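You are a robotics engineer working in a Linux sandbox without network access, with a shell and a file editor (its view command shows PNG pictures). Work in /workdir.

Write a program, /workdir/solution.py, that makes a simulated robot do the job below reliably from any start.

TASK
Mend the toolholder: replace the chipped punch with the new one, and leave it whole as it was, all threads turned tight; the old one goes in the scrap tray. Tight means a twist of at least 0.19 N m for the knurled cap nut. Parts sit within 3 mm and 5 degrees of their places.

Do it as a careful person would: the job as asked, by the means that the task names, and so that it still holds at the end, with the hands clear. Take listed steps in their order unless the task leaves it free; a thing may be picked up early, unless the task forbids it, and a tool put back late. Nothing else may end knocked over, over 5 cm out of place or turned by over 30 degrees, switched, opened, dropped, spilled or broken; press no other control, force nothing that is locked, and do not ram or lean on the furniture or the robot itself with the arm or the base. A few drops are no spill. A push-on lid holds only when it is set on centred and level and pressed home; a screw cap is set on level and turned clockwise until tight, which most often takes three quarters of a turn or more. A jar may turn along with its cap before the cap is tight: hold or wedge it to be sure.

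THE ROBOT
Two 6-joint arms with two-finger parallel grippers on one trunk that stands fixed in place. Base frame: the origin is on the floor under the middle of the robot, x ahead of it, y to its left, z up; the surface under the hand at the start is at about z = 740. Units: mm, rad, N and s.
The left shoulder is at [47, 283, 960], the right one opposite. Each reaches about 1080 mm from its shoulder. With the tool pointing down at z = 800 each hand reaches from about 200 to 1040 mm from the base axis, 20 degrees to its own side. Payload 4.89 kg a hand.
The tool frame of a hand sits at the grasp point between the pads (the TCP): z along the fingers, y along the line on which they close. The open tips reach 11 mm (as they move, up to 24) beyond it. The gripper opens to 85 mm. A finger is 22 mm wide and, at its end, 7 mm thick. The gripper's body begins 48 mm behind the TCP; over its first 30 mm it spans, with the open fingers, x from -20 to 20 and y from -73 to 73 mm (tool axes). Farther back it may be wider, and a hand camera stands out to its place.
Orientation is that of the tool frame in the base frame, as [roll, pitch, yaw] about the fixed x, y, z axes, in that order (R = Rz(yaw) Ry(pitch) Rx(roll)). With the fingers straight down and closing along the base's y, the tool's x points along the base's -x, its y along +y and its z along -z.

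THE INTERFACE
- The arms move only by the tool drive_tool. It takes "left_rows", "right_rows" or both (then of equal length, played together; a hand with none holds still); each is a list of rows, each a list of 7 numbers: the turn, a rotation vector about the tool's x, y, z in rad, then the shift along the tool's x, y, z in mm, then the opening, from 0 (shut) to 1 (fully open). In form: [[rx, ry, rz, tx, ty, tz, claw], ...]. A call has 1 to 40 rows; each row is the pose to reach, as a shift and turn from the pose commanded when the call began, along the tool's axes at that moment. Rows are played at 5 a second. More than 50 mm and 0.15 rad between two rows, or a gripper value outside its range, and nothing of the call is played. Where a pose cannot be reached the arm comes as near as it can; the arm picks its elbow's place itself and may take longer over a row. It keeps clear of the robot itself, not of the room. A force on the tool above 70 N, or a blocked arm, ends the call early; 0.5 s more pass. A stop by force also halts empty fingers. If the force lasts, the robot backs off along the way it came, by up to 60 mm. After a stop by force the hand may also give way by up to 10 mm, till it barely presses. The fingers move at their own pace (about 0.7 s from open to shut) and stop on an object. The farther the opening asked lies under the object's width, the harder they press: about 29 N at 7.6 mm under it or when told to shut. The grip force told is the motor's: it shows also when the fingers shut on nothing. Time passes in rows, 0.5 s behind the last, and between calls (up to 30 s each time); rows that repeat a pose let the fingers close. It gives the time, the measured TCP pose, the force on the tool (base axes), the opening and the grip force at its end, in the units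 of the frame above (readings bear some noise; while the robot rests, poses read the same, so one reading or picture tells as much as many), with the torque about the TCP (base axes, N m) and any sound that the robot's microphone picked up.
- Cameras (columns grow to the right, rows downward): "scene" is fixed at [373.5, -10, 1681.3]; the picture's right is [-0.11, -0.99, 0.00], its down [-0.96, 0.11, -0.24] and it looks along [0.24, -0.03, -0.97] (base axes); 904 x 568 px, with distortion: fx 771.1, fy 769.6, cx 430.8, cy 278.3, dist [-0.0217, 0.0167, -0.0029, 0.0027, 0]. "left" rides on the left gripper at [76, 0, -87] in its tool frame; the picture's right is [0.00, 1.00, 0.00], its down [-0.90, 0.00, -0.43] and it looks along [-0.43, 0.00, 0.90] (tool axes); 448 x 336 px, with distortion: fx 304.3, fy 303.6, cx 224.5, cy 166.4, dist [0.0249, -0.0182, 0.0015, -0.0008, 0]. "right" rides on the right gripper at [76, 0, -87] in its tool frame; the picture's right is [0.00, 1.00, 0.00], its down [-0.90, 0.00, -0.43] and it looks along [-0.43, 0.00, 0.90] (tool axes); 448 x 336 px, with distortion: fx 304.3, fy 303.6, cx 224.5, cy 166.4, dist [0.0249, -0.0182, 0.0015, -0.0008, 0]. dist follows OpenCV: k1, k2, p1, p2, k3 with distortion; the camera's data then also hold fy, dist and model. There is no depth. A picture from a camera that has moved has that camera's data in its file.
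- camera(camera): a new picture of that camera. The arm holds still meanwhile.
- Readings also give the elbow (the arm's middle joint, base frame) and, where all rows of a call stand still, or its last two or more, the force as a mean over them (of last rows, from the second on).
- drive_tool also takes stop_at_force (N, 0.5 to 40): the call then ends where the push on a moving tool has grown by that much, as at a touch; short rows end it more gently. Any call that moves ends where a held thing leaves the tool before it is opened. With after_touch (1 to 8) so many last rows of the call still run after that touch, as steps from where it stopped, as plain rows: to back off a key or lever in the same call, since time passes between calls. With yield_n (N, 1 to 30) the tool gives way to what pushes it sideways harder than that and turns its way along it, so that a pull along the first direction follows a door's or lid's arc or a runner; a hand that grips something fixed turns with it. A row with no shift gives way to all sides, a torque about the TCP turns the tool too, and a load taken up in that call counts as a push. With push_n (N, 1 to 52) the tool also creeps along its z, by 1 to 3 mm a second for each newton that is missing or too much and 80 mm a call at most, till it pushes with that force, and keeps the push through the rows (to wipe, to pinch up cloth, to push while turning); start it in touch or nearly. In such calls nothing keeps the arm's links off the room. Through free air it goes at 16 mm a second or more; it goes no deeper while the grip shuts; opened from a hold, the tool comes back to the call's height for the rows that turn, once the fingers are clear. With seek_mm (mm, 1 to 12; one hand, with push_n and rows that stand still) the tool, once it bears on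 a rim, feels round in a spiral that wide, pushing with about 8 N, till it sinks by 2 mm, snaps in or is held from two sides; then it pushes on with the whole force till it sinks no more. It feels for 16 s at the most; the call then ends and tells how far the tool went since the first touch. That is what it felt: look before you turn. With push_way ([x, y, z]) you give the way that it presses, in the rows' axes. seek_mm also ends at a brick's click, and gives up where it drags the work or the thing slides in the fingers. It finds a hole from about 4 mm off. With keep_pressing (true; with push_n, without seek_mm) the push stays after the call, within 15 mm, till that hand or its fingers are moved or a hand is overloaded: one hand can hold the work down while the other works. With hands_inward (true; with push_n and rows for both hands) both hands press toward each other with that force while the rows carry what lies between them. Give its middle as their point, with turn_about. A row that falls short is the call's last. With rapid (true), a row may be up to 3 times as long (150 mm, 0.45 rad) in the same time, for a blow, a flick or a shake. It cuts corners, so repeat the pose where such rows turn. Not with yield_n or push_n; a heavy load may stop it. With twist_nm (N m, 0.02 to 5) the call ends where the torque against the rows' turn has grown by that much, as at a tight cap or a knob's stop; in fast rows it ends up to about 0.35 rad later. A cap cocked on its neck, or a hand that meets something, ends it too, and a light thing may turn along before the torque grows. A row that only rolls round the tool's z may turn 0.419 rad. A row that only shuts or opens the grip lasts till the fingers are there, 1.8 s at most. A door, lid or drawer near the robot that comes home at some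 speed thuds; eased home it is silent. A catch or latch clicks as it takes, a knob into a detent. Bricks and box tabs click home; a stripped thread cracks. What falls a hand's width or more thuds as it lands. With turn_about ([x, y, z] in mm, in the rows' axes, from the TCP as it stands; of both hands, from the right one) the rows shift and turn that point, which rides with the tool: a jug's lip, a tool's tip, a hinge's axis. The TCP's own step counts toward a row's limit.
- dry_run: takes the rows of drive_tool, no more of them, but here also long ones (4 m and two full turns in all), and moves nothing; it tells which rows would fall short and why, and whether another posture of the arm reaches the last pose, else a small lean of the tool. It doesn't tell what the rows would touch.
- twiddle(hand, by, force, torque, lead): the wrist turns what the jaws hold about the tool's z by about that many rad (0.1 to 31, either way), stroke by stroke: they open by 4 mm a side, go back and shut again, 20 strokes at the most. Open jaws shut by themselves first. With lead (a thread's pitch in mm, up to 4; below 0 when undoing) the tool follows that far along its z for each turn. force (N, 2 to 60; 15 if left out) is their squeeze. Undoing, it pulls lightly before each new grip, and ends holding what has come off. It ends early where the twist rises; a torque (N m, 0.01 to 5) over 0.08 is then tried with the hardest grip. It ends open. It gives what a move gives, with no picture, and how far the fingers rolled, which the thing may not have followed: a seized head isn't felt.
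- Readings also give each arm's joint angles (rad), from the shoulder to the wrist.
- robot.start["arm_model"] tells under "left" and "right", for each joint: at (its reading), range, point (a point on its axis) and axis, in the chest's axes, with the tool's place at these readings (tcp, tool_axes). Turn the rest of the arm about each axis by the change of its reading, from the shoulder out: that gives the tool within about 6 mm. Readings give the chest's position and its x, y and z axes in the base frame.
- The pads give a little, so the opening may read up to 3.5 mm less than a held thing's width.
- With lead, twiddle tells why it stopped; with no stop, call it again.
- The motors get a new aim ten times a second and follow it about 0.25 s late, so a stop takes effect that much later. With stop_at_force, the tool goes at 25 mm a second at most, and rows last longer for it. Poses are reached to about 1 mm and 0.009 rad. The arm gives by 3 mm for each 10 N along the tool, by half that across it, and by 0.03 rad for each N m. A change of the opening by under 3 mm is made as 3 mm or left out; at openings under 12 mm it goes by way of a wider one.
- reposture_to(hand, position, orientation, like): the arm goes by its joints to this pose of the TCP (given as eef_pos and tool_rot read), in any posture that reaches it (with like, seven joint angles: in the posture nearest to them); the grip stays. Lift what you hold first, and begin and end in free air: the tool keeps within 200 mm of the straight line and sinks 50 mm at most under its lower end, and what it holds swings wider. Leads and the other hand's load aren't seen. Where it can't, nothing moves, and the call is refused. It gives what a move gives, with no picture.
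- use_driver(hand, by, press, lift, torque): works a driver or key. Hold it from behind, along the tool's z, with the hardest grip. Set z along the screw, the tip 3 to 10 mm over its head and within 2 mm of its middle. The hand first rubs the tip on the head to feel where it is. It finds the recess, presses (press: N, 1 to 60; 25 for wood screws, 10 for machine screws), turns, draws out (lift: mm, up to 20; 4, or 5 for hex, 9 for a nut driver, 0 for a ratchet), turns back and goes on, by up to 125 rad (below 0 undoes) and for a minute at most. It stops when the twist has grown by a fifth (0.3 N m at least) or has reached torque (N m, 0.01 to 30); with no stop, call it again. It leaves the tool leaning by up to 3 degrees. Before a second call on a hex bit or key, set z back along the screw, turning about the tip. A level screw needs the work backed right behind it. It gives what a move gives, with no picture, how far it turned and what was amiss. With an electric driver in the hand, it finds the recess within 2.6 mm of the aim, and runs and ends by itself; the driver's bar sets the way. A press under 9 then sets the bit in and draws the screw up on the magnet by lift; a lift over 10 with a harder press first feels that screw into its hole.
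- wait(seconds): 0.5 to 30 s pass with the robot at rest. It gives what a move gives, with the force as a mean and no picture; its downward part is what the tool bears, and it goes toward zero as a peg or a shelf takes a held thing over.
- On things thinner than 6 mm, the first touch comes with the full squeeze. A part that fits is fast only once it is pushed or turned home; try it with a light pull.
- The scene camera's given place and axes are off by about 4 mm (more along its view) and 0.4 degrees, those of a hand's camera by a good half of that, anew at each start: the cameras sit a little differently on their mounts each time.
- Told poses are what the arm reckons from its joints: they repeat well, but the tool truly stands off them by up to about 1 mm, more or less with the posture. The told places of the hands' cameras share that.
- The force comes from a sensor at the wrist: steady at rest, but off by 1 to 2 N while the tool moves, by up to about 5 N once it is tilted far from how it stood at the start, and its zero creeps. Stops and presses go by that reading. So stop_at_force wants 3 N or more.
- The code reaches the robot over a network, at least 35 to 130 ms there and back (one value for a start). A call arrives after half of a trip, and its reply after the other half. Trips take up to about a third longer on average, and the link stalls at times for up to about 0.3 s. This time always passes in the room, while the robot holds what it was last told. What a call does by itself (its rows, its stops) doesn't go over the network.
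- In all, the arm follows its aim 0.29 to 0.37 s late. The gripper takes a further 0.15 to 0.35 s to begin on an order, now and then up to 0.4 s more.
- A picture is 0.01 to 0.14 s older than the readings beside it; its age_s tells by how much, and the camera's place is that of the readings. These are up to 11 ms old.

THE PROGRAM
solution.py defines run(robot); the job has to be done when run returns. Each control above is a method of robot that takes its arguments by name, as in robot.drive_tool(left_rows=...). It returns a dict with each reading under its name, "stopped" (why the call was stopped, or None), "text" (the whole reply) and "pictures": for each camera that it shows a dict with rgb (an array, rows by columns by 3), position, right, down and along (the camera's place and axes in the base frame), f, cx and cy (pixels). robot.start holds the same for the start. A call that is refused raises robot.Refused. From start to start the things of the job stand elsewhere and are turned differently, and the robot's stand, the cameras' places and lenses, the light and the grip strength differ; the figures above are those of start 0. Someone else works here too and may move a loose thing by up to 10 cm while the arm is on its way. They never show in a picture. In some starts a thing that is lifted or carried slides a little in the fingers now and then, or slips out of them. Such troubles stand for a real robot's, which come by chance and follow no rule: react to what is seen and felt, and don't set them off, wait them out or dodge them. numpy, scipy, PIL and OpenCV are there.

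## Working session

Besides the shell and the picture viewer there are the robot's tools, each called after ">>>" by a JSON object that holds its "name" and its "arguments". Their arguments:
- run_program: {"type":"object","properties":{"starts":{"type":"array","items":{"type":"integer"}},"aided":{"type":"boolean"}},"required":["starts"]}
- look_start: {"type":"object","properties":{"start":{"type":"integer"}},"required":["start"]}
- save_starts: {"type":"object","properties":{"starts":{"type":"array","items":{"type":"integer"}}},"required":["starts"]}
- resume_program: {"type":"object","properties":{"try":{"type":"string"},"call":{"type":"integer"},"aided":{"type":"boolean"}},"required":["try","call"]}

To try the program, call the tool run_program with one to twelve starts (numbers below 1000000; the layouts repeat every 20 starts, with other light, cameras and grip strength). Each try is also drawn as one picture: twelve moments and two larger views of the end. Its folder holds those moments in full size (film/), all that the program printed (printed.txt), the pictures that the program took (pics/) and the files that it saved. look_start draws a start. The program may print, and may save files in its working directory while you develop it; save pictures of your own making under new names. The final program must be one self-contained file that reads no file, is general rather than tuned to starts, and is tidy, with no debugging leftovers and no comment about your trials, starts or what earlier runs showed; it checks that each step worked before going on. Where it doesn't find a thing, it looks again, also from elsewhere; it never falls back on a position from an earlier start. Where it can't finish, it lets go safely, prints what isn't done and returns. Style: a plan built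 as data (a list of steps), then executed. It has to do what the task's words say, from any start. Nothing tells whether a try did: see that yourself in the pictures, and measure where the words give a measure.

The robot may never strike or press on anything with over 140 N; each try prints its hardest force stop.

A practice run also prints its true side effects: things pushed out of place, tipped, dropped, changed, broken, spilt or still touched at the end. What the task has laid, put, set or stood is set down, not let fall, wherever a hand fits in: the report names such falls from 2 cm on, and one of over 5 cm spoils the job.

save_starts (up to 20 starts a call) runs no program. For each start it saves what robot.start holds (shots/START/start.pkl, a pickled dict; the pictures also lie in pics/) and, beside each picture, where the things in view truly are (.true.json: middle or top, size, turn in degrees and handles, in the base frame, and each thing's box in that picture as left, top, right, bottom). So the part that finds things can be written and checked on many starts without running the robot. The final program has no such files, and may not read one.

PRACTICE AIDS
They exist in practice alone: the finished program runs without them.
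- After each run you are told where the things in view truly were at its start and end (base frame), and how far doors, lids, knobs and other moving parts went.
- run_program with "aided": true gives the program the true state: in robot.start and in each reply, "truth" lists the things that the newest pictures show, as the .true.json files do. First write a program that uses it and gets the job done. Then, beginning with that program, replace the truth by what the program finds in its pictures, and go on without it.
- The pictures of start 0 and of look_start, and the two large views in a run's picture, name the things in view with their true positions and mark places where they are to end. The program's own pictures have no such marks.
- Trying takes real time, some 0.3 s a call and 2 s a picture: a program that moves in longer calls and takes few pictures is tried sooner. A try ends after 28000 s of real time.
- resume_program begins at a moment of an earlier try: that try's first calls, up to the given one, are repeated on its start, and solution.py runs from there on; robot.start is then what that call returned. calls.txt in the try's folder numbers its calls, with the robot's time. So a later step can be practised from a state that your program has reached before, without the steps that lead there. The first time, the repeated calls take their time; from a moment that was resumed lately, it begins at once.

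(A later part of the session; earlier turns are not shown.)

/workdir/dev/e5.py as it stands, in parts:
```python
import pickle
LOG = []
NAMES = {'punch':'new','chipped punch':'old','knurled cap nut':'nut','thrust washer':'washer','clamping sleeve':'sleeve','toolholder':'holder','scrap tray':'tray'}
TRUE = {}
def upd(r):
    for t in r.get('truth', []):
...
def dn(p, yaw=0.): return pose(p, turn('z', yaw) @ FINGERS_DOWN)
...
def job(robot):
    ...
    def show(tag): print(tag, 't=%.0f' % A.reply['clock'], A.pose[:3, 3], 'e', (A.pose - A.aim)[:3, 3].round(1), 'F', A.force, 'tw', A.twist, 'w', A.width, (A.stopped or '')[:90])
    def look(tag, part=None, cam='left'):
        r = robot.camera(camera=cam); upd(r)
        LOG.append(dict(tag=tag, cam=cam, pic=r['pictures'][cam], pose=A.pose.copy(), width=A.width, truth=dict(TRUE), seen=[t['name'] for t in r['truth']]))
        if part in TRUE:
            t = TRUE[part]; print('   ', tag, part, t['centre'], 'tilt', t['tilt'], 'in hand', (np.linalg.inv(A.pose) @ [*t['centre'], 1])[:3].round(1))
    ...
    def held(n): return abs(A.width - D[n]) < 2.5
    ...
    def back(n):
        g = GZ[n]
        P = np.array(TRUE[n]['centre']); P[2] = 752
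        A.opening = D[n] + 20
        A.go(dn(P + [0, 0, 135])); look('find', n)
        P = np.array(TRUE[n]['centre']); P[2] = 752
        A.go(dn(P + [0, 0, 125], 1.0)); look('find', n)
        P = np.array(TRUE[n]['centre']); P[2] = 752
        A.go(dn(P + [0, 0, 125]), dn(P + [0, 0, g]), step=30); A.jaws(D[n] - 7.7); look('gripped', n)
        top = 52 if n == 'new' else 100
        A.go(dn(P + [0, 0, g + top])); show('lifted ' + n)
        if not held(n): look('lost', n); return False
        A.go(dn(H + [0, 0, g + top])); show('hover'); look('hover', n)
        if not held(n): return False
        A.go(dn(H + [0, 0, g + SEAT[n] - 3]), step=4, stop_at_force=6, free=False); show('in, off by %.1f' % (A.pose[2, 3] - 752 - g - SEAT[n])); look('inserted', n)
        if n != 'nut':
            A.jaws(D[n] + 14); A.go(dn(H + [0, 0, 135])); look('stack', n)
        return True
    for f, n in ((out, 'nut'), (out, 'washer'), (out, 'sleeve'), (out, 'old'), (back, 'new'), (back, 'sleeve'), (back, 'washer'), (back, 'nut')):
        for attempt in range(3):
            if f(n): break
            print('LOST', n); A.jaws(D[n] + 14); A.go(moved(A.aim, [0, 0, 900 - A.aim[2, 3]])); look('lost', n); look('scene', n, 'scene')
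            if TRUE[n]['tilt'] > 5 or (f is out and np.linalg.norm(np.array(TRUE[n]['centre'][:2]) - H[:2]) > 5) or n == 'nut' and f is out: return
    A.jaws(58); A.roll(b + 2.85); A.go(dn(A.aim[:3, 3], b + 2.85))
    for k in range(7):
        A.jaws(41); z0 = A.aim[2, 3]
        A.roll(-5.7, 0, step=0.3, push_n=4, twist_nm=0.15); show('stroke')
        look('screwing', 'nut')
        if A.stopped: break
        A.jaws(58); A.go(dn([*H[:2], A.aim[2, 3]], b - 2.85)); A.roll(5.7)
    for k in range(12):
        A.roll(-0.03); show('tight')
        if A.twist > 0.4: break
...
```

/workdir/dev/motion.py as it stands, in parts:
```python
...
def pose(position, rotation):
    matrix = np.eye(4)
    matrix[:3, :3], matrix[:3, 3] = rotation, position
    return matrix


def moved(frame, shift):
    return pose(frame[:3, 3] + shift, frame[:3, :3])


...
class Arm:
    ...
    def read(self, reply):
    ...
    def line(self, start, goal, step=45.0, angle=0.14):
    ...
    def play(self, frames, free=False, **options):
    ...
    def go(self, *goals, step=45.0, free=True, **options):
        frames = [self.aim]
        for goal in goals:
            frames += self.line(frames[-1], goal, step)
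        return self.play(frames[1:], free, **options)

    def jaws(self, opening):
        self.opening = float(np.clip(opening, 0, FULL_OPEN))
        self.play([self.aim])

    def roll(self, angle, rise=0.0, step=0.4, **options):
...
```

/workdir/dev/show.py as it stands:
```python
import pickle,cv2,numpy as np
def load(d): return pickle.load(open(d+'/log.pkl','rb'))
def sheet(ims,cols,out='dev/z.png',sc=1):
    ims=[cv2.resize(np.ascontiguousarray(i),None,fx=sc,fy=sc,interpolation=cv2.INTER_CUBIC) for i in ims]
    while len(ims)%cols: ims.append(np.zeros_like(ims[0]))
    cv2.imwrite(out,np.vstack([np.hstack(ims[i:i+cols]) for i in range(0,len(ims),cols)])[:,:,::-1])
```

View /workdir/dev/z.png

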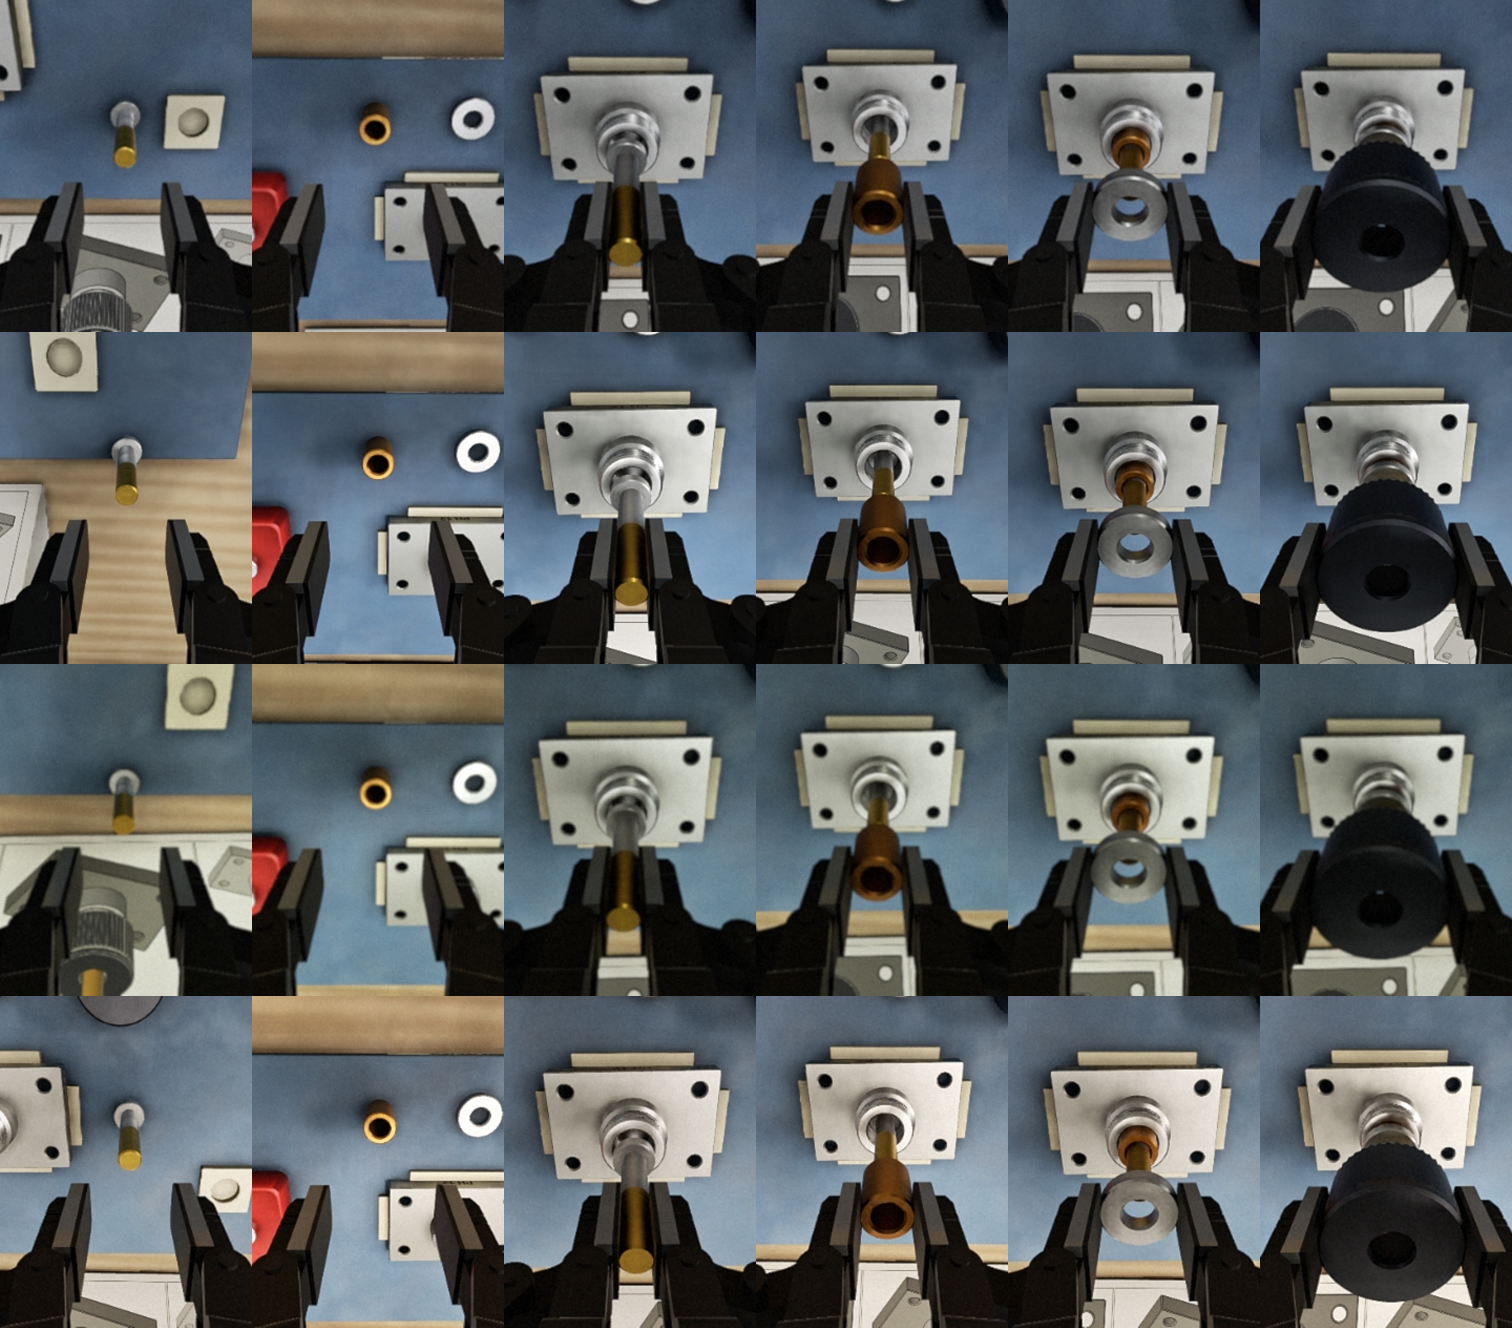

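```bash
cd /workdir; python3 - <<'E'
s=open('dev/e5.py').read()
s=s.replace("import pickle\n","import pickle\n_F = open('out.txt', 'w')\ndef print(*a): _F.write(' '.join(str(x) for x in a) + '\\n'); _F.flush()\n")
s=s.replace("""        A.go(dn(H + [0, 0, g + SEAT[n] - 3]), step=4""","""        for off in ([0.7,0],[0,-0.7],[-1.3,0],[0,1.3],[2,0],[0,-2],[-3,0],[0,3]):
            o = np.array([*off, 0.])
            A.go(dn(H + o + [0, 0, g + top - 4]))
            A.go(dn(H + o + [0, 0, g + SEAT[n] - 3]), step=4, stop_at_force=10, free=False); show('TEST %s %s off %.1f' % (n, off, A.pose[2, 3] - 752 - g - SEAT[n]))
            left = A.pose[2, 3] - 752 - g - SEAT[n] - (6.5 if n == 'nut' else 0)
            if left > 3:
                A.play([A.aim] * 2, push_n=8, seek_mm=4); show('TEST   seek off %.1f' % (A.pose[2, 3] - 752 - g - SEAT[n])); print('TEST', A.reply['text'].split('chest axes')[1][60:].replace('\\n', ' | '))
            A.go(moved(A.aim, [0, 0, 752 + g + top - A.aim[2, 3]])); look('t', n)
            if not held(n): return False
        A.go(dn(H + [0, 0, g + top - 4]))
        A.go(dn(H + [0, 0, g + SEAT[n] - 3]), step=4""")
s=s.replace("    A.jaws(58); A.roll(b + 2.85)","    return\n    A.jaws(58); A.roll(b + 2.85)")
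open('dev/e6.py','w').write(s)
E
cat dev/motion.py dev/e6.py > solution.py
```

```text
(no output)
```

>>> {"name": "run_program", "arguments": {"starts": [1], "aided": true}}

```text
start 1: the program ran to its end; ended at 454 s after 275 calls; force stops 0; side effects: holder nut is still touched; picture: runs/009_start1/film.png
truly, at the start (base frame, mm): punch middle [715.0, 131.0, 789.0], turned 31.0 degrees; knurled cap nut middle [660.0, 10.0, 805.0], turned -90.0 degrees; chipped punch middle [660.0, 10.0, 807.0], turned -90.0 degrees; holder scrap top [670.0, -185.0, 756.0], turned -90.0 degrees; scrap tray middle [670.0, -185.0, 766.0], turned -90.0 degrees; toolholder middle [660.0, 10.0, 774.0], turned -90.0 degrees; toolholder board middle [660.0, 10.0, 749.0], turned -90.0 degrees
truly, at the end (base frame, mm): punch middle [660.0, 11.0, 809.0], turned 35.0 degrees; knurled cap nut middle [660.0, 10.0, 835.0], turned -38.0 degrees; chipped punch middle [671.0, -161.0, 793.0], turned -90.0 degrees; holder scrap top [670.0, -185.0, 756.0], turned -90.0 degrees; toolholder middle [660.0, 9.0, 776.0], turned -91.0 degrees; toolholder board middle [660.0, 10.0, 749.0], turned -90.0 degrees; scrap tray middle [670.0, -185.0, 766.0], turned -90.0 degrees; toolholder leaflet middle [908.0, 86.0, 873.0], turned -90.0 degrees; cloth middle [576.0, -670.0, 761.0], its own corners [[486.0, -755.0, 750.0], [486.0, -649.0, 747.0], [654.0, -665.0, 741.0], [588.0, -773.0, 746.0]], 23% lying open
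```

```bash
cd /workdir; grep -E "TEST|LOST|^    t " runs/009_start1/out.txt | sed -E 's/stopped in row.*//; s/t=[0-9]+ //; s/tw .*//; s/    t [a-z]* \[[^]]*\]/     /' | cut -c1-260 | tr -s ' '
```

```text
TEST new [0.7, 0] off 0.4 [660.5 10.1 836.4] e [-0.2 0.1 3.4] F [-1. 1.5 7.9] 
 tilt 0 in hand [-0.6 0.1 29.3]
TEST new [0, -0.7] off 0.3 [660.3 9.5 836.3] e [0.3 0.2 3.3] F [-1.8 1.2 7.3] 
 tilt 1 in hand [-0. -0.8 29.1]
TEST new [-1.3, 0] off 0.0 [659.3 9.9 836. ] e [ 0.6 -0.1 3. ] F [-0.2 0.3 6.1] 
 tilt 1 in hand [-0.5 -0.6 29.5]
TEST new [0, 1.3] off 0.2 [660.1 10.8 836.2] e [ 0.1 -0.5 3.2] F [-0.6 -2. 6.3] 
 tilt 0 in hand [-0.3 -0.4 28.7]
TEST new [2, 0] off 0.6 [661.8 10.2 836.6] e [-0.2 0.2 3.6] F [-1.7 0.7 5.9] 
 tilt 2 in hand [ 0.6 -0.2 29.1]
TEST new [0, -2] off 0.2 [660.7 8.7 836.2] e [0.7 0.7 3.2] F [0.3 3.8 6.1] 
 tilt 2 in hand [-0.4 -0.7 28.5]
TEST new [-3, 0] off 25.7 [658. 10. 861.7] e [ 0.9 -0. -0. ] F [0.5 0.2 0. ] 
TEST seek off -1.8 [658.6 9.2 834.2] e [0. 0. 0.] F [1.14 0.97 6.29] 
TEST d in row 2 (left hand): it sank and bears again, or is held from two sides; the commanded pose is now the measured one
 tilt 1 in hand [-0.8 0.1 26.3]
TEST new [0, 3] off 23.8 [660.3 12.7 859.8] e [ 0.2 -0.3 -0. ] F [0.3 0.2 0.3] 
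TEST seek off -1.8 [660.8 10.7 834.2] e [0. 0. 0.] F [-0.69 -0.49 4.66] 
TEST d in row 2 (left hand): it sank and bears again, or is held from two sides; the commanded pose is now the measured one
 tilt 2 in hand [-0.2 -0.6 26.7]
TEST sleeve [0.7, 0] off -0.3 [660.1 9.8 821.7] e [-0.6 -0.2 2.7] F [-1. 0.8 6.5] 
 tilt 0 in hand [-0.1 -0.2 28.2]
TEST sleeve [0, -0.7] off 16.2 [660. 9.6 838.2] e [-0. 0.3 0. ] F [ 0.4 0.2 -0.3] 
TEST seek off -1.0 [658.3 10.4 821. ] e [0. 0. 0.] F [-0.68 1.26 6.29] 
TEST d in row 2 (left hand): it sank and bears again, or is held from two sides; the commanded pose is now the measured one
 tilt 1 in hand [-0.3 -0.4 28.1]
TEST sleeve [-1.3, 0] off -0.9 [659.1 10.4 821.1] e [0.4 0.4 2.1] F [-0.8 0.5 3.3] 
 tilt 0 in hand [-0.2 -0.2 28.1]
TEST sleeve [0, 1.3] off -0.8 [659.5 10.7 821.2] e [-0.5 -0.6 0. ] F [-1.1 0. 0.9] 
 tilt 0 in hand [ 0.1 -0.5 27.8]
TEST sleeve [2, 0] off 55.5 [662.9 10. 877.5] e [ 0.9 -0.1 -0. ] F [ 0.5 0.4 -0.7] 
TEST seek off -1.4 [660. 10.5 820.6] e [0. 0. 0.] F [-0.7 0.39 2.2 ] 
TEST | 
 tilt 3 in hand [ 0.2 -0.4 26.9]
TEST sleeve [0, -2] off 15.1 [660.2 9.2 837.1] e [0.2 1.2 0. ] F [ 1.4 2.1 -0.1] 
TEST seek off -1.7 [659.2 11. 820.3] e [0. 0. 0.] F [-0.15 2.36 5.25] 
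TEST d in row 2 (left hand): it sank and bears again, or is held from two sides; the commanded pose is now the measured one
 tilt 1 in hand [ 0.4 -0.2 26.8]
TEST sleeve [-3, 0] off -1.8 [658.5 10.3 820.2] e [1.5 0.3 1.2] F [4. 1.7 1.6] 
 tilt 2 in hand [ 0. -0.5 27.1]
TEST sleeve [0, 3] off 63.6 [660.9 12.4 885.6] e [ 0.9 -0.5 -0. ] F [-0.1 0.5 0. ] 
TEST seek off -2.4 [660.1 11. 819.6] e [0. 0. 0.] F [-0.15 -0.54 1.57] 
TEST d in row 2 (left hand): it sank and bears again, or is held from two sides; the commanded pose is now the measured one
 tilt 3 in hand [ 0. -0.1 26.3]
TEST washer [0.7, 0] off 0.6 [660.8 9.9 833.6] e [ 0.1 -0.1 3.6] F [-1.8 1.7 10.1] 
 tilt 0 in hand [ 0.9 -0.3 21.2]
TEST washer [0, -0.7] off 0.4 [660.4 9.7 833.4] e [0.4 0.4 3.4] F [-0.8 1.5 7.2] 
 tilt 0 in hand [ 1.1 -0.6 21.8]
TEST washer [-1.3, 0] off 0.5 [659. 9.9 833.5] e [ 0.3 -0.1 3.5] F [0.6 1.1 6.9] 
 tilt 0 in hand [ 1. 0.4 21.7]
TEST washer [0, 1.3] off 0.5 [660.4 11.1 833.5] e [ 0.4 -0.2 3.5] F [-0.4 -0.9 7.8] 
 tilt 0 in hand [ 1.4 -0.6 21. ]
TEST washer [2, 0] off 0.4 [661.6 9.7 833.4] e [-0.4 -0.3 3.4] F [-3.1 1.4 7.8] 
 tilt 1 in hand [ 1. -0.7 21.8]
TEST washer [0, -2] off 0.5 [660.9 8.7 833.5] e [0.9 0.7 3.5] F [-0.8 3.8 8.4] 
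 tilt 1 in hand [ 1.1 0.1 21.7]
TEST washer [-3, 0] off 0.4 [657.6 9.9 833.4] e [ 0.6 -0.1 3.4] F [1.3 1.1 8.1] 
 tilt 3 in hand [ 0.8 0.2 20.9]
TEST washer [0, 3] off 0.2 [660.3 12. 833.2] e [ 0.3 -1. 3.2] F [ 0.1 -2.7 6.3] 
 tilt 1 in hand [ 1. -0.1 20.9]
TEST nut [0.7, 0] off 6.1 [660.6 10. 824.1] e [-0.1 0. 0. ] F [-0.1 0.5 -1.4] 
 tilt 1 in hand [ 0.6 -0.4 13. ]
TEST nut [0, -0.7] off 6.4 [660.2 10. 824.4] e [0.2 0.7 0. ] F [-0.6 0.5 -1.1] 
 tilt 0 in hand [ 0.3 0.1 14. ]
TEST nut [-1.3, 0] off 6.5 [659.4 10.1 824.5] e [ 0.7 0.1 -0. ] F [ 0.4 0.3 -1.4] 
 tilt 2 in hand [-0.1 -0.4 14.2]
TEST nut [0, 1.3] off 6.9 [659.5 10.6 824.9] e [-0.5 -0.7 -0. ] F [-0.2 -0.2 0.2] 
 tilt 1 in hand [-0. -0.5 13.7]
TEST nut [2, 0] off 30.8 [662.3 10.2 848.8] e [ 0.3 0.2 -0. ] F [-0.2 0.2 -2.2] 
TEST seek off 30.0 [662.7 9.2 848. ] e [0. 0. 0.] F [ 0.05 -0.07 5.63] 
TEST 
 tilt 5 in hand [ 0.4 -0.6 13.7]
TEST nut [0, -2] off 7.2 [659.6 9.4 825.2] e [-0.4 1.4 0. ] F [-0.1 3.5 -0.8] 
 tilt 1 in hand [-0.4 -0.4 14.4]
TEST nut [-3, 0] off 30.4 [657.7 9.4 848.4] e [ 0.8 -0.6 0. ] F [ 0.4 0.6 -1.3] 
TEST seek off 11.3 [661.2 13.7 829.3] e [0. 0. 0.] F [0.86 0.63 4.66] 
TEST d in row 2 (left hand): it sank and bears again, or is held from two sides; the commanded pose is now the measured one
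 tilt 1 in hand [ 0.4 -0.6 13.9]
TEST nut [0, 3] off 11.4 [660.5 12.8 829.4] e [ 0.5 -0.2 -0. ] F [-0.1 -0.3 -1.4] 
TEST seek off 8.1 [659.4 11.9 826.1] e [0. 0. 0.] F [0.68 0.87 5.15] 
TEST | 
 tilt 3 in hand [ 0.2 0.2 12.8]
```

```bash
cd /workdir; cat > dev/view0.py <<'E'
from scipy.optimize import least_squares

def nudge(values):
    return pose(values[:3], Rot.from_rotvec(values[3:]).as_matrix())

def sample(image, pixels):
    flat = np.asarray(pixels, np.float32).reshape(-1, 2)
    rows = -(-len(flat) // 1024)
    padded = np.resize(flat, (rows, 1024, 2))
    values = cv2.remap(image, padded, None, cv2.INTER_LINEAR, borderMode=cv2.BORDER_REPLICATE)
    return values.reshape(rows * 1024, -1)[:len(flat)].reshape(pixels.shape[:-1] + image.shape[2:])

class View:
    def __init__(self, picture, mount=np.eye(4)):
        self.told = pose(picture['position'], np.column_stack([picture[k] for k in ('right', 'down', 'along')]))
        self.frame = self.told @ mount
        self.focus = np.array([picture['f'], picture.get('fy', picture['f'])])
        self.centre = np.array([picture['cx'], picture['cy']])
        self.dist = np.array(picture.get('dist', np.zeros(5)), float)
        self.rgb = np.asarray(picture['rgb'], np.float32)
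    def project(self, points):
        local = (points - self.frame[:3, 3]) @ self.frame[:3, :3]
        x, y = np.moveaxis(local[..., :2] / np.maximum(local[..., 2:], 1.0), -1, 0).clip(-1.5, 1.5)
        k1, k2, p1, p2, k3 = self.dist
        r2 = x * x + y * y
        radial = 1 + r2 * (k1 + r2 * (k2 + r2 * k3))
        return np.stack([x * radial + 2 * p1 * x * y + p2 * (r2 + 2 * x * x),
                         y * radial + 2 * p2 * x * y + p1 * (r2 + 2 * y * y)], -1) * self.focus + self.centre
E
cat > dev/t.py <<'E'
import sys,glob; sys.path.insert(0,'dev')
from show import *
exec(open('dev/motion.py').read()); exec(open('dev/view0.py').read())
L=load('runs/008_start9'); H=np.array([610,10,770.])
ims=[]
for e in L[:4]:
    v=View(e['pic'])
    g=np.mgrid[-55:55:0.25,-70:70:0.25].transpose(1,2,0)
    P=np.concatenate([g,np.zeros_like(g[...,:1])],-1)+H
    im=sample(v.rgb,v.project(P)).astype(np.uint8)
    for k in range(-50,51,10):
        cv2.line(im,(0,(k+55)*4),(6,(k+55)*4),(255,0,0),1)
    ims.append(im)
    print((np.linalg.inv(e['pose'])@v.told).round(3)[:3].tolist())
sheet(ims,2,sc=1.2)
F=[e for e in L if e['tag']=='hover']; S=[e for e in L if e['tag']=='stack']
sheet([e['pic']['rgb'][120:320,144:304] for e in F[:4]]+[e['pic']['rgb'][70:270,144:304] for e in S[:4]],4,'dev/z2.png',2.4)
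E
python3 dev/t.py
```

```text
[[0.0, -0.903, -0.43, 75.3], [1.0, 0.001, -0.001, 0.67], [0.002, -0.43, 0.903, -87.699]]
[[0.0, -0.902, -0.431, 75.553], [1.0, -0.0, 0.001, -0.335], [-0.001, -0.431, 0.902, -87.199]]
[[0.001, -0.903, -0.43, 75.664], [1.0, 0.001, 0.0, 0.426], [0.0, -0.43, 0.903, -87.674]]
[[0.001, -0.903, -0.43, 75.908], [1.0, 0.002, -0.0, 0.202], [0.001, -0.43, 0.903, -87.248]]
```

View /workdir/dev/z.png

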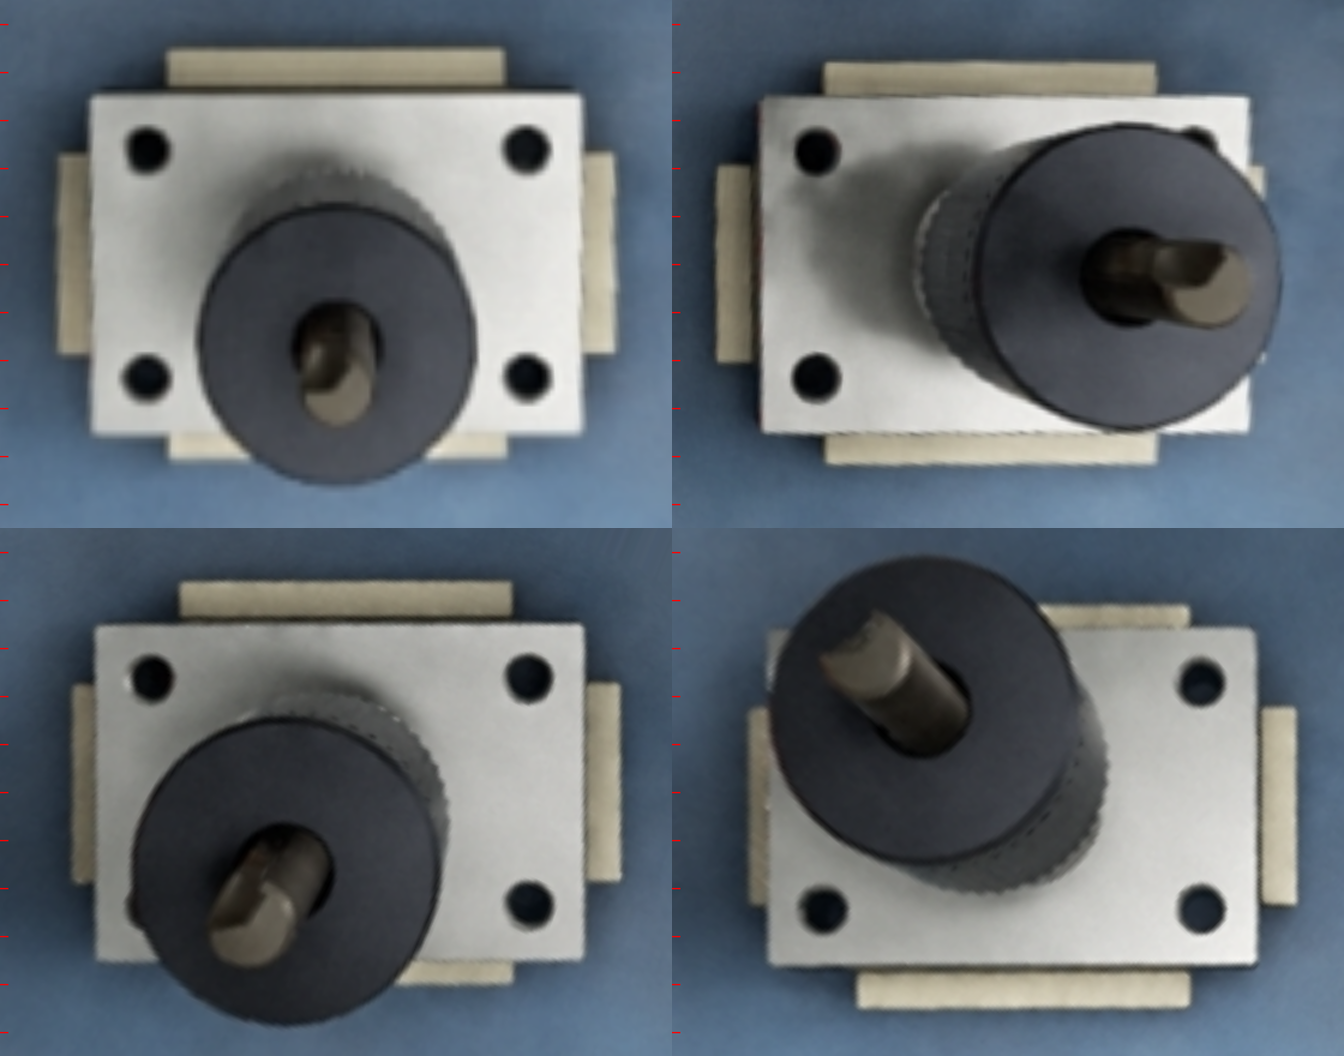

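View /workdir/dev/z2.png

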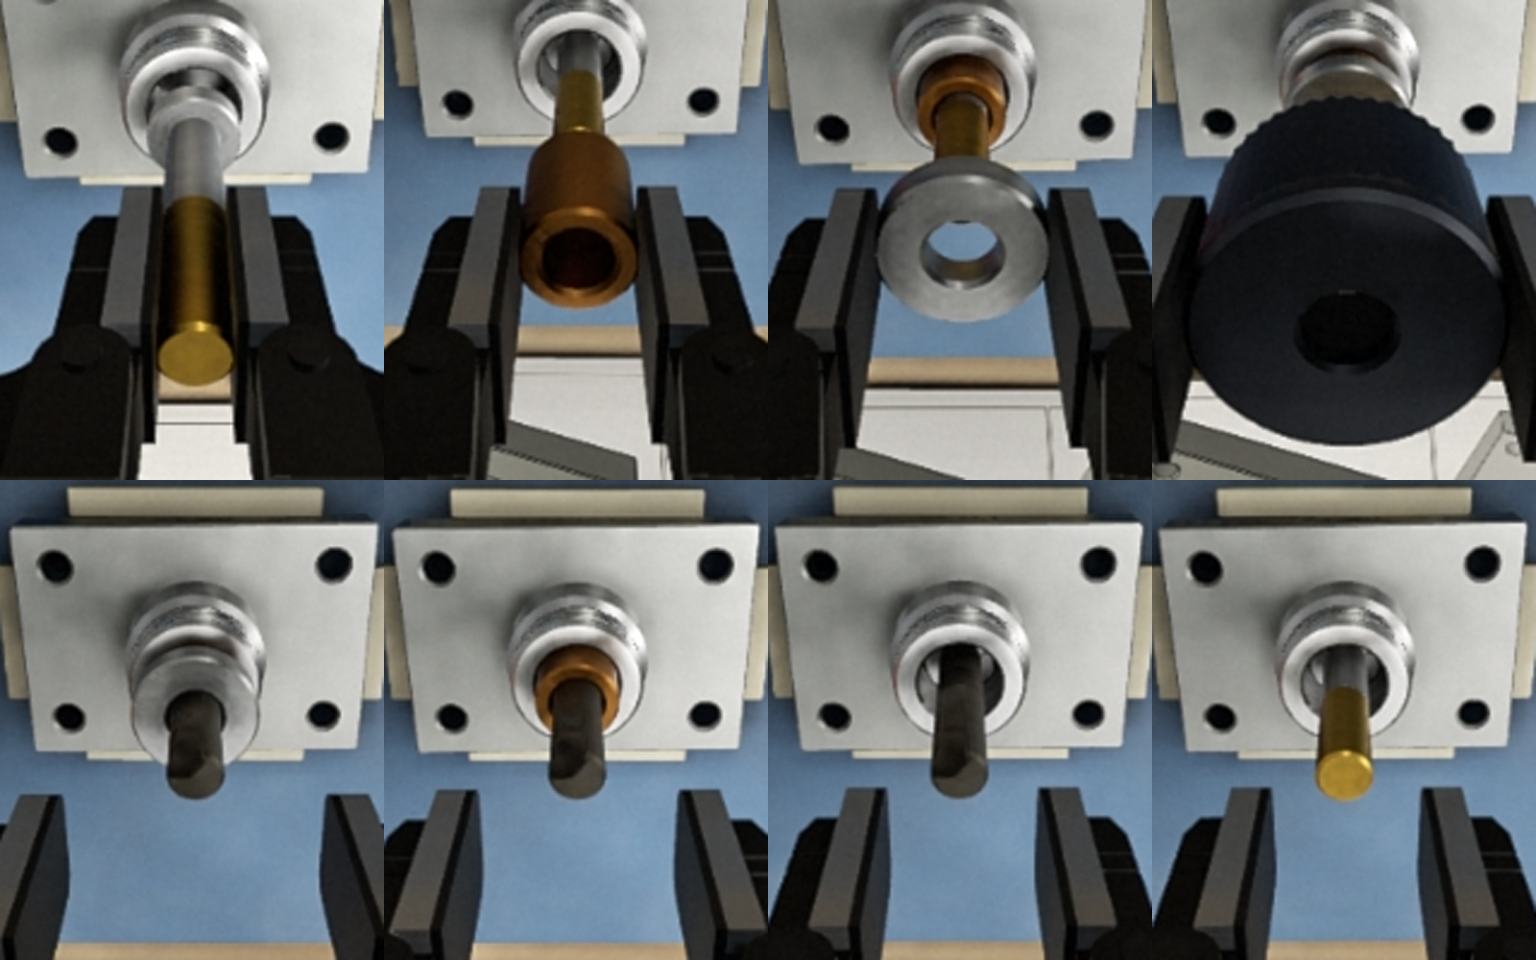

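```bash
cd /workdir; cat > dev/eng.py <<'E'
def nudge(values):
    return pose(values[:3], cv2.Rodrigues(np.array(values[3:6], float))[0])


def apply(frame, points):
    return points @ frame[:3, :3].T + frame[:3, 3]


def sample(image, pixels):
    flat = np.asarray(pixels, np.float32).reshape(-1, 2)
    width = max(1, min(len(flat), 4096))
    padded = np.resize(flat, (max(1, -(-len(flat) // width)), width, 2))
    values = cv2.remap(image, padded, None, cv2.INTER_LINEAR, borderMode=cv2.BORDER_REPLICATE)
    return values.reshape(padded.size // 2, -1)[:len(flat)].reshape(pixels.shape[:-1] + image.shape[2:])


class View:
    def __init__(self, picture, mount=np.eye(4), balance=1.0):
        axes = np.column_stack([picture[key] for key in ('right', 'down', 'along')])
        self.told = pose(picture['position'], Rot.from_matrix(axes).as_matrix())
        self.frame = self.told @ mount
        self.focus = np.array([picture['f'], picture.get('fy', picture['f'])])
        self.centre = np.array([picture['cx'], picture['cy']])
        self.dist = np.array(picture.get('dist', np.zeros(5)), float)
        self.rgb = cv2.GaussianBlur((np.asarray(picture['rgb']) / balance).astype(np.float32), (0, 0), 0.6)
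        self.slopes = [cv2.Sobel(self.rgb, -1, 1 - k, k, scale=1 / 8) for k in (0, 1)]
        self.clear = np.zeros(self.rgb.shape[:2], np.float32)
        self.clear[3:-3, 3:-3] = 1

    def pixels(self, local):
        flat = (local[..., :2] / np.maximum(local[..., 2:], 1.0)).clip(-1.5, 1.5)
        x, y = flat[..., 0], flat[..., 1]
        k1, k2, p1, p2, k3 = self.dist
        r2 = x * x + y * y
        radial = 1 + r2 * (k1 + r2 * (k2 + r2 * k3))
        return np.stack([x * radial + 2 * p1 * x * y + p2 * (r2 + 2 * x * x),
                         y * radial + 2 * p2 * x * y + p1 * (r2 + 2 * y * y)], -1) * self.focus + self.centre

    def project(self, points):
        return self.pixels((points - self.frame[:3, 3]) @ self.frame[:3, :3])

    def sharpness(self, pixels, normals):
        sx, sy = (sample(slope, pixels) for slope in self.slopes)
        nx, ny = normals[..., :1], normals[..., 1:]
        across = ((sx * nx + sy * ny) ** 2).mean(-1)
        along = ((sx * ny - sy * nx) ** 2).mean(-1)
        grain = (1.2 + 0.022 * sample(self.rgb, pixels).mean(-1)) ** 2
        return np.sqrt(across), across / (across + 4 * along + grain)


def circle(radius, height, centre=(0, 0), spacing=1.6):
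    angles = np.linspace(0, 2 * math.pi, max(20, int(2 * math.pi * radius / spacing)), endpoint=False)
    c, s, zero = np.cos(angles), np.sin(angles), np.zeros_like(angles)
    return np.column_stack([centre[0] + radius * c, centre[1] + radius * s, zero + height, -s, c, zero])


def segment(a, b, spacing=1.6):
    a, b = np.array(a, float), np.array(b, float)
    length = np.linalg.norm(b - a)
    shares = np.linspace(0, 1, max(2, int(length / spacing)) + 2)[1:-1, None]
    return np.hstack([a + shares * (b - a), np.tile((b - a) / length, (len(shares), 1))])


class Shape:
    def __init__(self, rings, edges, screens=()):
        self.rings, self.edges, self.screens = list(rings), np.vstack(edges), list(screens)

    def hidden(self, points, eye):
        way = eye - points
        way /= np.linalg.norm(way, axis=1)[:, None]
        probes = points[:, None] + way[:, None] * np.geomspace(0.6, 90, 26)[:, None]
        radius, height = np.hypot(probes[..., 0], probes[..., 1]), probes[..., 2]
        inside = np.zeros(radius.shape, bool)
        for low, high, outer, inner in self.rings + self.screens:
            inside |= (height > low + 0.1) & (height < high - 0.1) & (radius < outer - 0.1) & (radius > inner + 0.1)
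        return inside.any(1)

    def outline(self, eye):
        edges = [self.edges]
        distance, bearing = math.hypot(eye[0], eye[1]), math.atan2(eye[1], eye[0])
        for low, high, outer, _ in self.rings:
            for side in (-1, 1) if distance > 1.5 * outer else ():
                angle = bearing + side * math.acos(outer / distance)
                x, y = outer * math.cos(angle), outer * math.sin(angle)
                edges.append(segment([x, y, low], [x, y, high], 1.6 * np.linalg.norm(eye) / distance))
        edges = np.vstack(edges)
        return edges[~self.hidden(edges[:, :3], eye)]


def traces(shape, view, placed):
    edges = shape.outline(np.linalg.inv(placed)[:3, 3])
    pixels = view.pixels(apply(placed, edges[:, :3]))
    tangents = view.pixels(apply(placed, edges[:, :3] + 0.1 * edges[:, 3:])) - pixels
    normals = tangents[:, ::-1] * [1, -1] / (np.linalg.norm(tangents, axis=1)[:, None] + 1e-9)
    seen = sample(view.clear, pixels) > 0.99
    return edges[seen, :3], pixels[seen], normals[seen], seen.mean()


def adjust(shape, views, placing, slack, reaches):
    slack = np.array(slack, float)
    free = np.flatnonzero(slack)
    values = np.zeros(len(slack))
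    for reach in reaches:
        rows, gaps, weights = [], [], []
        steps = np.arange(-reach - 0.5, reach + 0.6, 0.5)
        for view in views:
            points, pixels, normals, _ = traces(shape, view, placing(values, view))
            if len(points) < 5:
                continue
            strength, quality = view.sharpness(pixels[:, None] + steps[:, None] * normals[:, None], normals[:, None])
            peak = (strength[:, 1:-1] >= strength[:, :-2]) & (strength[:, 1:-1] >= strength[:, 2:])
            merit = peak * quality[:, 1:-1] * strength[:, 1:-1] ** 0.4 * np.exp(-0.5 * (steps[1:-1] / reach) ** 2)
            index, best = np.arange(len(points)), merit.argmax(1) + 1
            before, at, after = (strength[index, best + k] for k in (-1, 0, 1))
            gaps.append(steps[best] + (0.25 * (after - before) / np.maximum(2 * at - before - after, 1e-6)).clip(-0.3, 0.3))
            weights.append((merit.max(1) > 0) * quality[index, best] ** 2)
            shifted = [view.pixels(apply(placing(values + 1e-3 * slack * (np.arange(len(slack)) == k), view), points)) for k in free]
            rows.append(np.column_stack([((other - pixels) * normals).sum(1) * 1e3 for other in shifted]))
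        if not rows:
            break
        rows, gaps, weights = np.vstack(rows), np.concatenate(gaps), np.concatenate(weights)
        step, spread = np.zeros(len(free)), max(0.5, 0.3 * reach)
        for scale in (3, 1.5, 1, 1):
            weight = 0.25 * weights / (spread ** 2 + ((gaps - rows @ step) / scale) ** 2)
            step = np.linalg.solve(rows.T @ (weight[:, None] * rows) + np.eye(len(free)),
                                   rows.T @ (weight * gaps) - values[free] / slack[free])
        values[free] += step * slack[free]
    return values


def agreement(shape, view, frame):
    points, pixels, normals, share = traces(shape, view, np.linalg.inv(view.frame) @ frame)
    if len(points) < 10:
        return 0.0, 0.0
    steps = np.array([-0.6, 0, 0.6])
    strength, quality = view.sharpness(pixels[:, None] + steps[:, None] * normals[:, None], normals[:, None])
    return float(quality.max(1).mean()), share


def fit(shape, views, frame, slack, axes=np.eye(3), middle=0.0, reaches=(6, 4, 3, 2, 1.5)):
    pivot = pose(frame[:3, 3] + middle * frame[:3, 2], axes)
    rest = np.linalg.inv(pivot) @ frame
    seen_from = {view: np.linalg.inv(view.frame) @ pivot for view in views}
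    values = adjust(shape, views, lambda v, view: seen_from[view] @ nudge(v) @ rest, slack, reaches)
    return pivot @ nudge(values) @ rest
E
cat > dev/cal.py <<'E'
import sys,glob; sys.path.insert(0,'dev')
from show import *
exec(open('dev/motion.py').read()); exec(open('dev/eng.py').read())
np.set_printoptions(suppress=True,linewidth=170)
def plate(hx=24,hy=40,hr=4.5,L=52,W=36,outline=True):
    E=[circle(hr,0,(a*hx,b*hy),1.0) for a in(-1,1) for b in(-1,1)]
    c=[(W,L,0),(-W,L,0),(-W,-L,0),(W,-L,0)]
    if outline: E+=[segment(c[k],c[k-1],2.5) for k in range(4)]
    return Shape([],E,[(0,55,26.5,-1),(0,78,8,-1)])
def calibrate(L,shape,top=768,zs=3):
    views=[View(e['pic']) for e in L if e['tag']=='calib']
    H=np.array(L[0]['truth']['holder']['centre']);H[2]=top
    P=pose(H,np.eye(3))
    v=adjust(shape,views,lambda v,view: np.linalg.inv(view.told@nudge(v[:6]))@P@nudge(v[6:]),[3,3,3,.006,.006,.006,3,3,zs,0,0,.02],(10,8,6,4,3,2,1.5,1.5))
    return v,P@nudge(v[6:]),views
def draw(view,shape,frame,sc=4,pad=14,col=(0,255,0)):
    pts,px,n,_=traces(shape,view,np.linalg.inv(view.frame)@frame)
    c=px.mean(0); r=int(max(np.ptp(px,axis=0))/2+pad)
    k=300/(2*r)
    M=np.array([[k,0,150-k*c[0]],[0,k,150-k*c[1]]])
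    im=cv2.warpAffine(view.rgb,M,(300,300),flags=cv2.INTER_CUBIC)
    im=(255*(im.clip(0,255)/255)**0.75).astype(np.uint8)
    for p in px*k+M[:,2]: cv2.circle(im,(int(p[0]*16),int(p[1]*16)),14,col,-1,cv2.LINE_AA,4)
    return im
if __name__=='__main__':
    for s in range(0,20,4):
        d=pickle.load(open(f'shots/{s}/start.pkl','rb'))
        for side in('left','right'):
            T=pose(d[side+'_eef_pos'],Rot.from_euler('xyz',d[side+'_tool_rot']).as_matrix())
            M=np.linalg.inv(T)@View(d['pictures'][side]).told
            print(M[:3,3].round(1),M[:3,2].round(3),end=' ')
        print()
    ims=[]
    for d in sorted(glob.glob('runs/00[78]_*')):
        L=load(d); print(d[5:],end=' ')
        for sh in (plate(),plate(outline=False)):
            v,P,views=calibrate(L,sh)
            for w in views: w.frame=w.told@nudge(v[:6])
            per=np.array([(fit(sh,[w],P,[3,3,3,0,0,.02])-P)[:3,3] for w in views])
            print(v[:3].round(1),(v[3:6]*1000).round(0),v[6:9].round(2),'sd',per.std(0).round(2),np.round(np.mean([agreement(sh,w,P)[0] for w in views]),2),end=' | ')
        print()
        if len(ims)<8: ims+=[draw(w,plate(),P) for w in views]
    sheet(ims,4,sc=1.25)
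E
python3 dev/cal.py
```

```text
[ 76.    0.3 -87.7] [-0.43  -0.001  0.903] [ 76.3   0.3 -87.4] [-0.431 -0.001  0.902] 
[ 75.8  -0.2 -87.7] [-0.432 -0.002  0.902] [ 75.5  -0.5 -87.4] [-0.432  0.     0.902] 
[ 76.2   0.3 -87.7] [-0.43   0.     0.903] [ 75.9   0.4 -87.2] [-0.43   0.     0.903] 
[ 76.1   0.  -87.6] [-0.431  0.002  0.903] [ 76.1   0.3 -87.1] [-0.431  0.001  0.902] 
[ 75.7   0.4 -87.8] [-0.429 -0.001  0.903] [ 75.8   0.7 -87.2] [-0.43  -0.001  0.903] 
007_start1 [ 2.3  1.5 -2.2] [-1.  1.  0.] [-0.23  0.08 -2.18] sd [0.06 0.08 0.08] 0.95 | [ 1.8  1.9 -0.7] [0. 3. 0.] [-0.35  0.25 -1.42] sd [0.06 0.08 0.66] 0.98 | 
007_start10 [-2.1  2.2  1.2] [ 7.  4. -2.] [ 0.09 -0.24  0.11] sd [0.08 0.08 0.22] 0.94 | [-2.5  1.8  2.8] [4. 6. 1.] [0.2  0.01 1.73] sd [0.34 0.19 1.14] 0.97 | 
007_start4 [ 0.7  0.  -2. ] [-1.  1. -0.] [ 0.84  0.24 -1.77] sd [0.07 0.05 0.57] 0.95 | [0.3 0.4 0.5] [-1.  2.  0.] [0.92 0.36 0.28] sd [0.13 0.08 1.06] 0.97 | 
008_start11 [ 0.7 -1.  -1.6] [-4. -0. -6.] [ 0.51  0.78 -1.1 ] sd [0.09 0.07 0.27] 0.95 | [ 0.6 -0.4  0.1] [-3. -1. -2.] [0.55 0.96 0.23] sd [0.2  0.13 0.49] 0.98 | 
008_start12 [ 2.5  0.1 -0.2] [ 2. -2. -3.] [ 0.23  0.22 -0.43] sd [0.09 0.09 0.24] 0.96 | [1.7 0.7 1.9] [ 3.  1. -2.] [0.27 0.47 1.38] sd [0.18 0.11 0.71] 0.97 | 
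008_start2 [1.7 0.5 0.2] [-1. -2.  5.] [ 0.19 -0.53  0.07] sd [0.07 0.13 0.1 ] 0.95 | [0.8 1.  1.5] [1. 2. 2.] [ 0.22 -0.34  0.94] sd [0.17 0.07 0.54] 0.98 | 
008_start5 [ 3.4  0.7 -1.4] [-1. -2.  4.] [-0.29  0.5  -1.73] sd [0.06 0.12 0.27] 0.95 | [ 3.   1.  -0.3] [-1. -0.  2.] [-0.18  0.61 -0.71] sd [0.15 0.09 0.32] 0.99 | 
008_start6 [-0.7  0.4 -2.6] [-0.  2.  1.] [-0.37 -0.51 -2.57] sd [0.03 0.06 0.23] 0.96 | [-0.9  1.   0. ] [1. 4. 1.] [-0.27 -0.35 -0.47] sd [0.11 0.08 0.46] 0.97 | 
008_start7 [ 1.   0.  -2.3] [-3.  1. -4.] [-0.52  0.23 -2.15] sd [0.12 0.08 0.13] 0.96 | [ 0.4  1.1 -0.4] [1. 2. 0.] [-0.63  0.49 -0.79] sd [0.08 0.13 0.71] 0.97 | 
008_start8 [1.7 3.5 0.2] [ 1.  5. -1.] [-0.34 -0.13 -1.34] sd [0.05 0.05 0.3 ] 0.94 | [1.8 3.8 2.1] [1. 4. 2.] [-0.1   0.04  0.29] sd [0.12 0.07 0.52] 0.98 | 
008_start9 [-0.5  0.2 -1.9] [ 2.  2. -2.] [ 0.18  0.19 -1.88] sd [0.05 0.06 0.31] 0.95 | [-1.2  0.5 -0.2] [2. 4. 1.] [ 0.27  0.54 -0.36] sd [0.13 0.21 1.01] 0.97 | 
```

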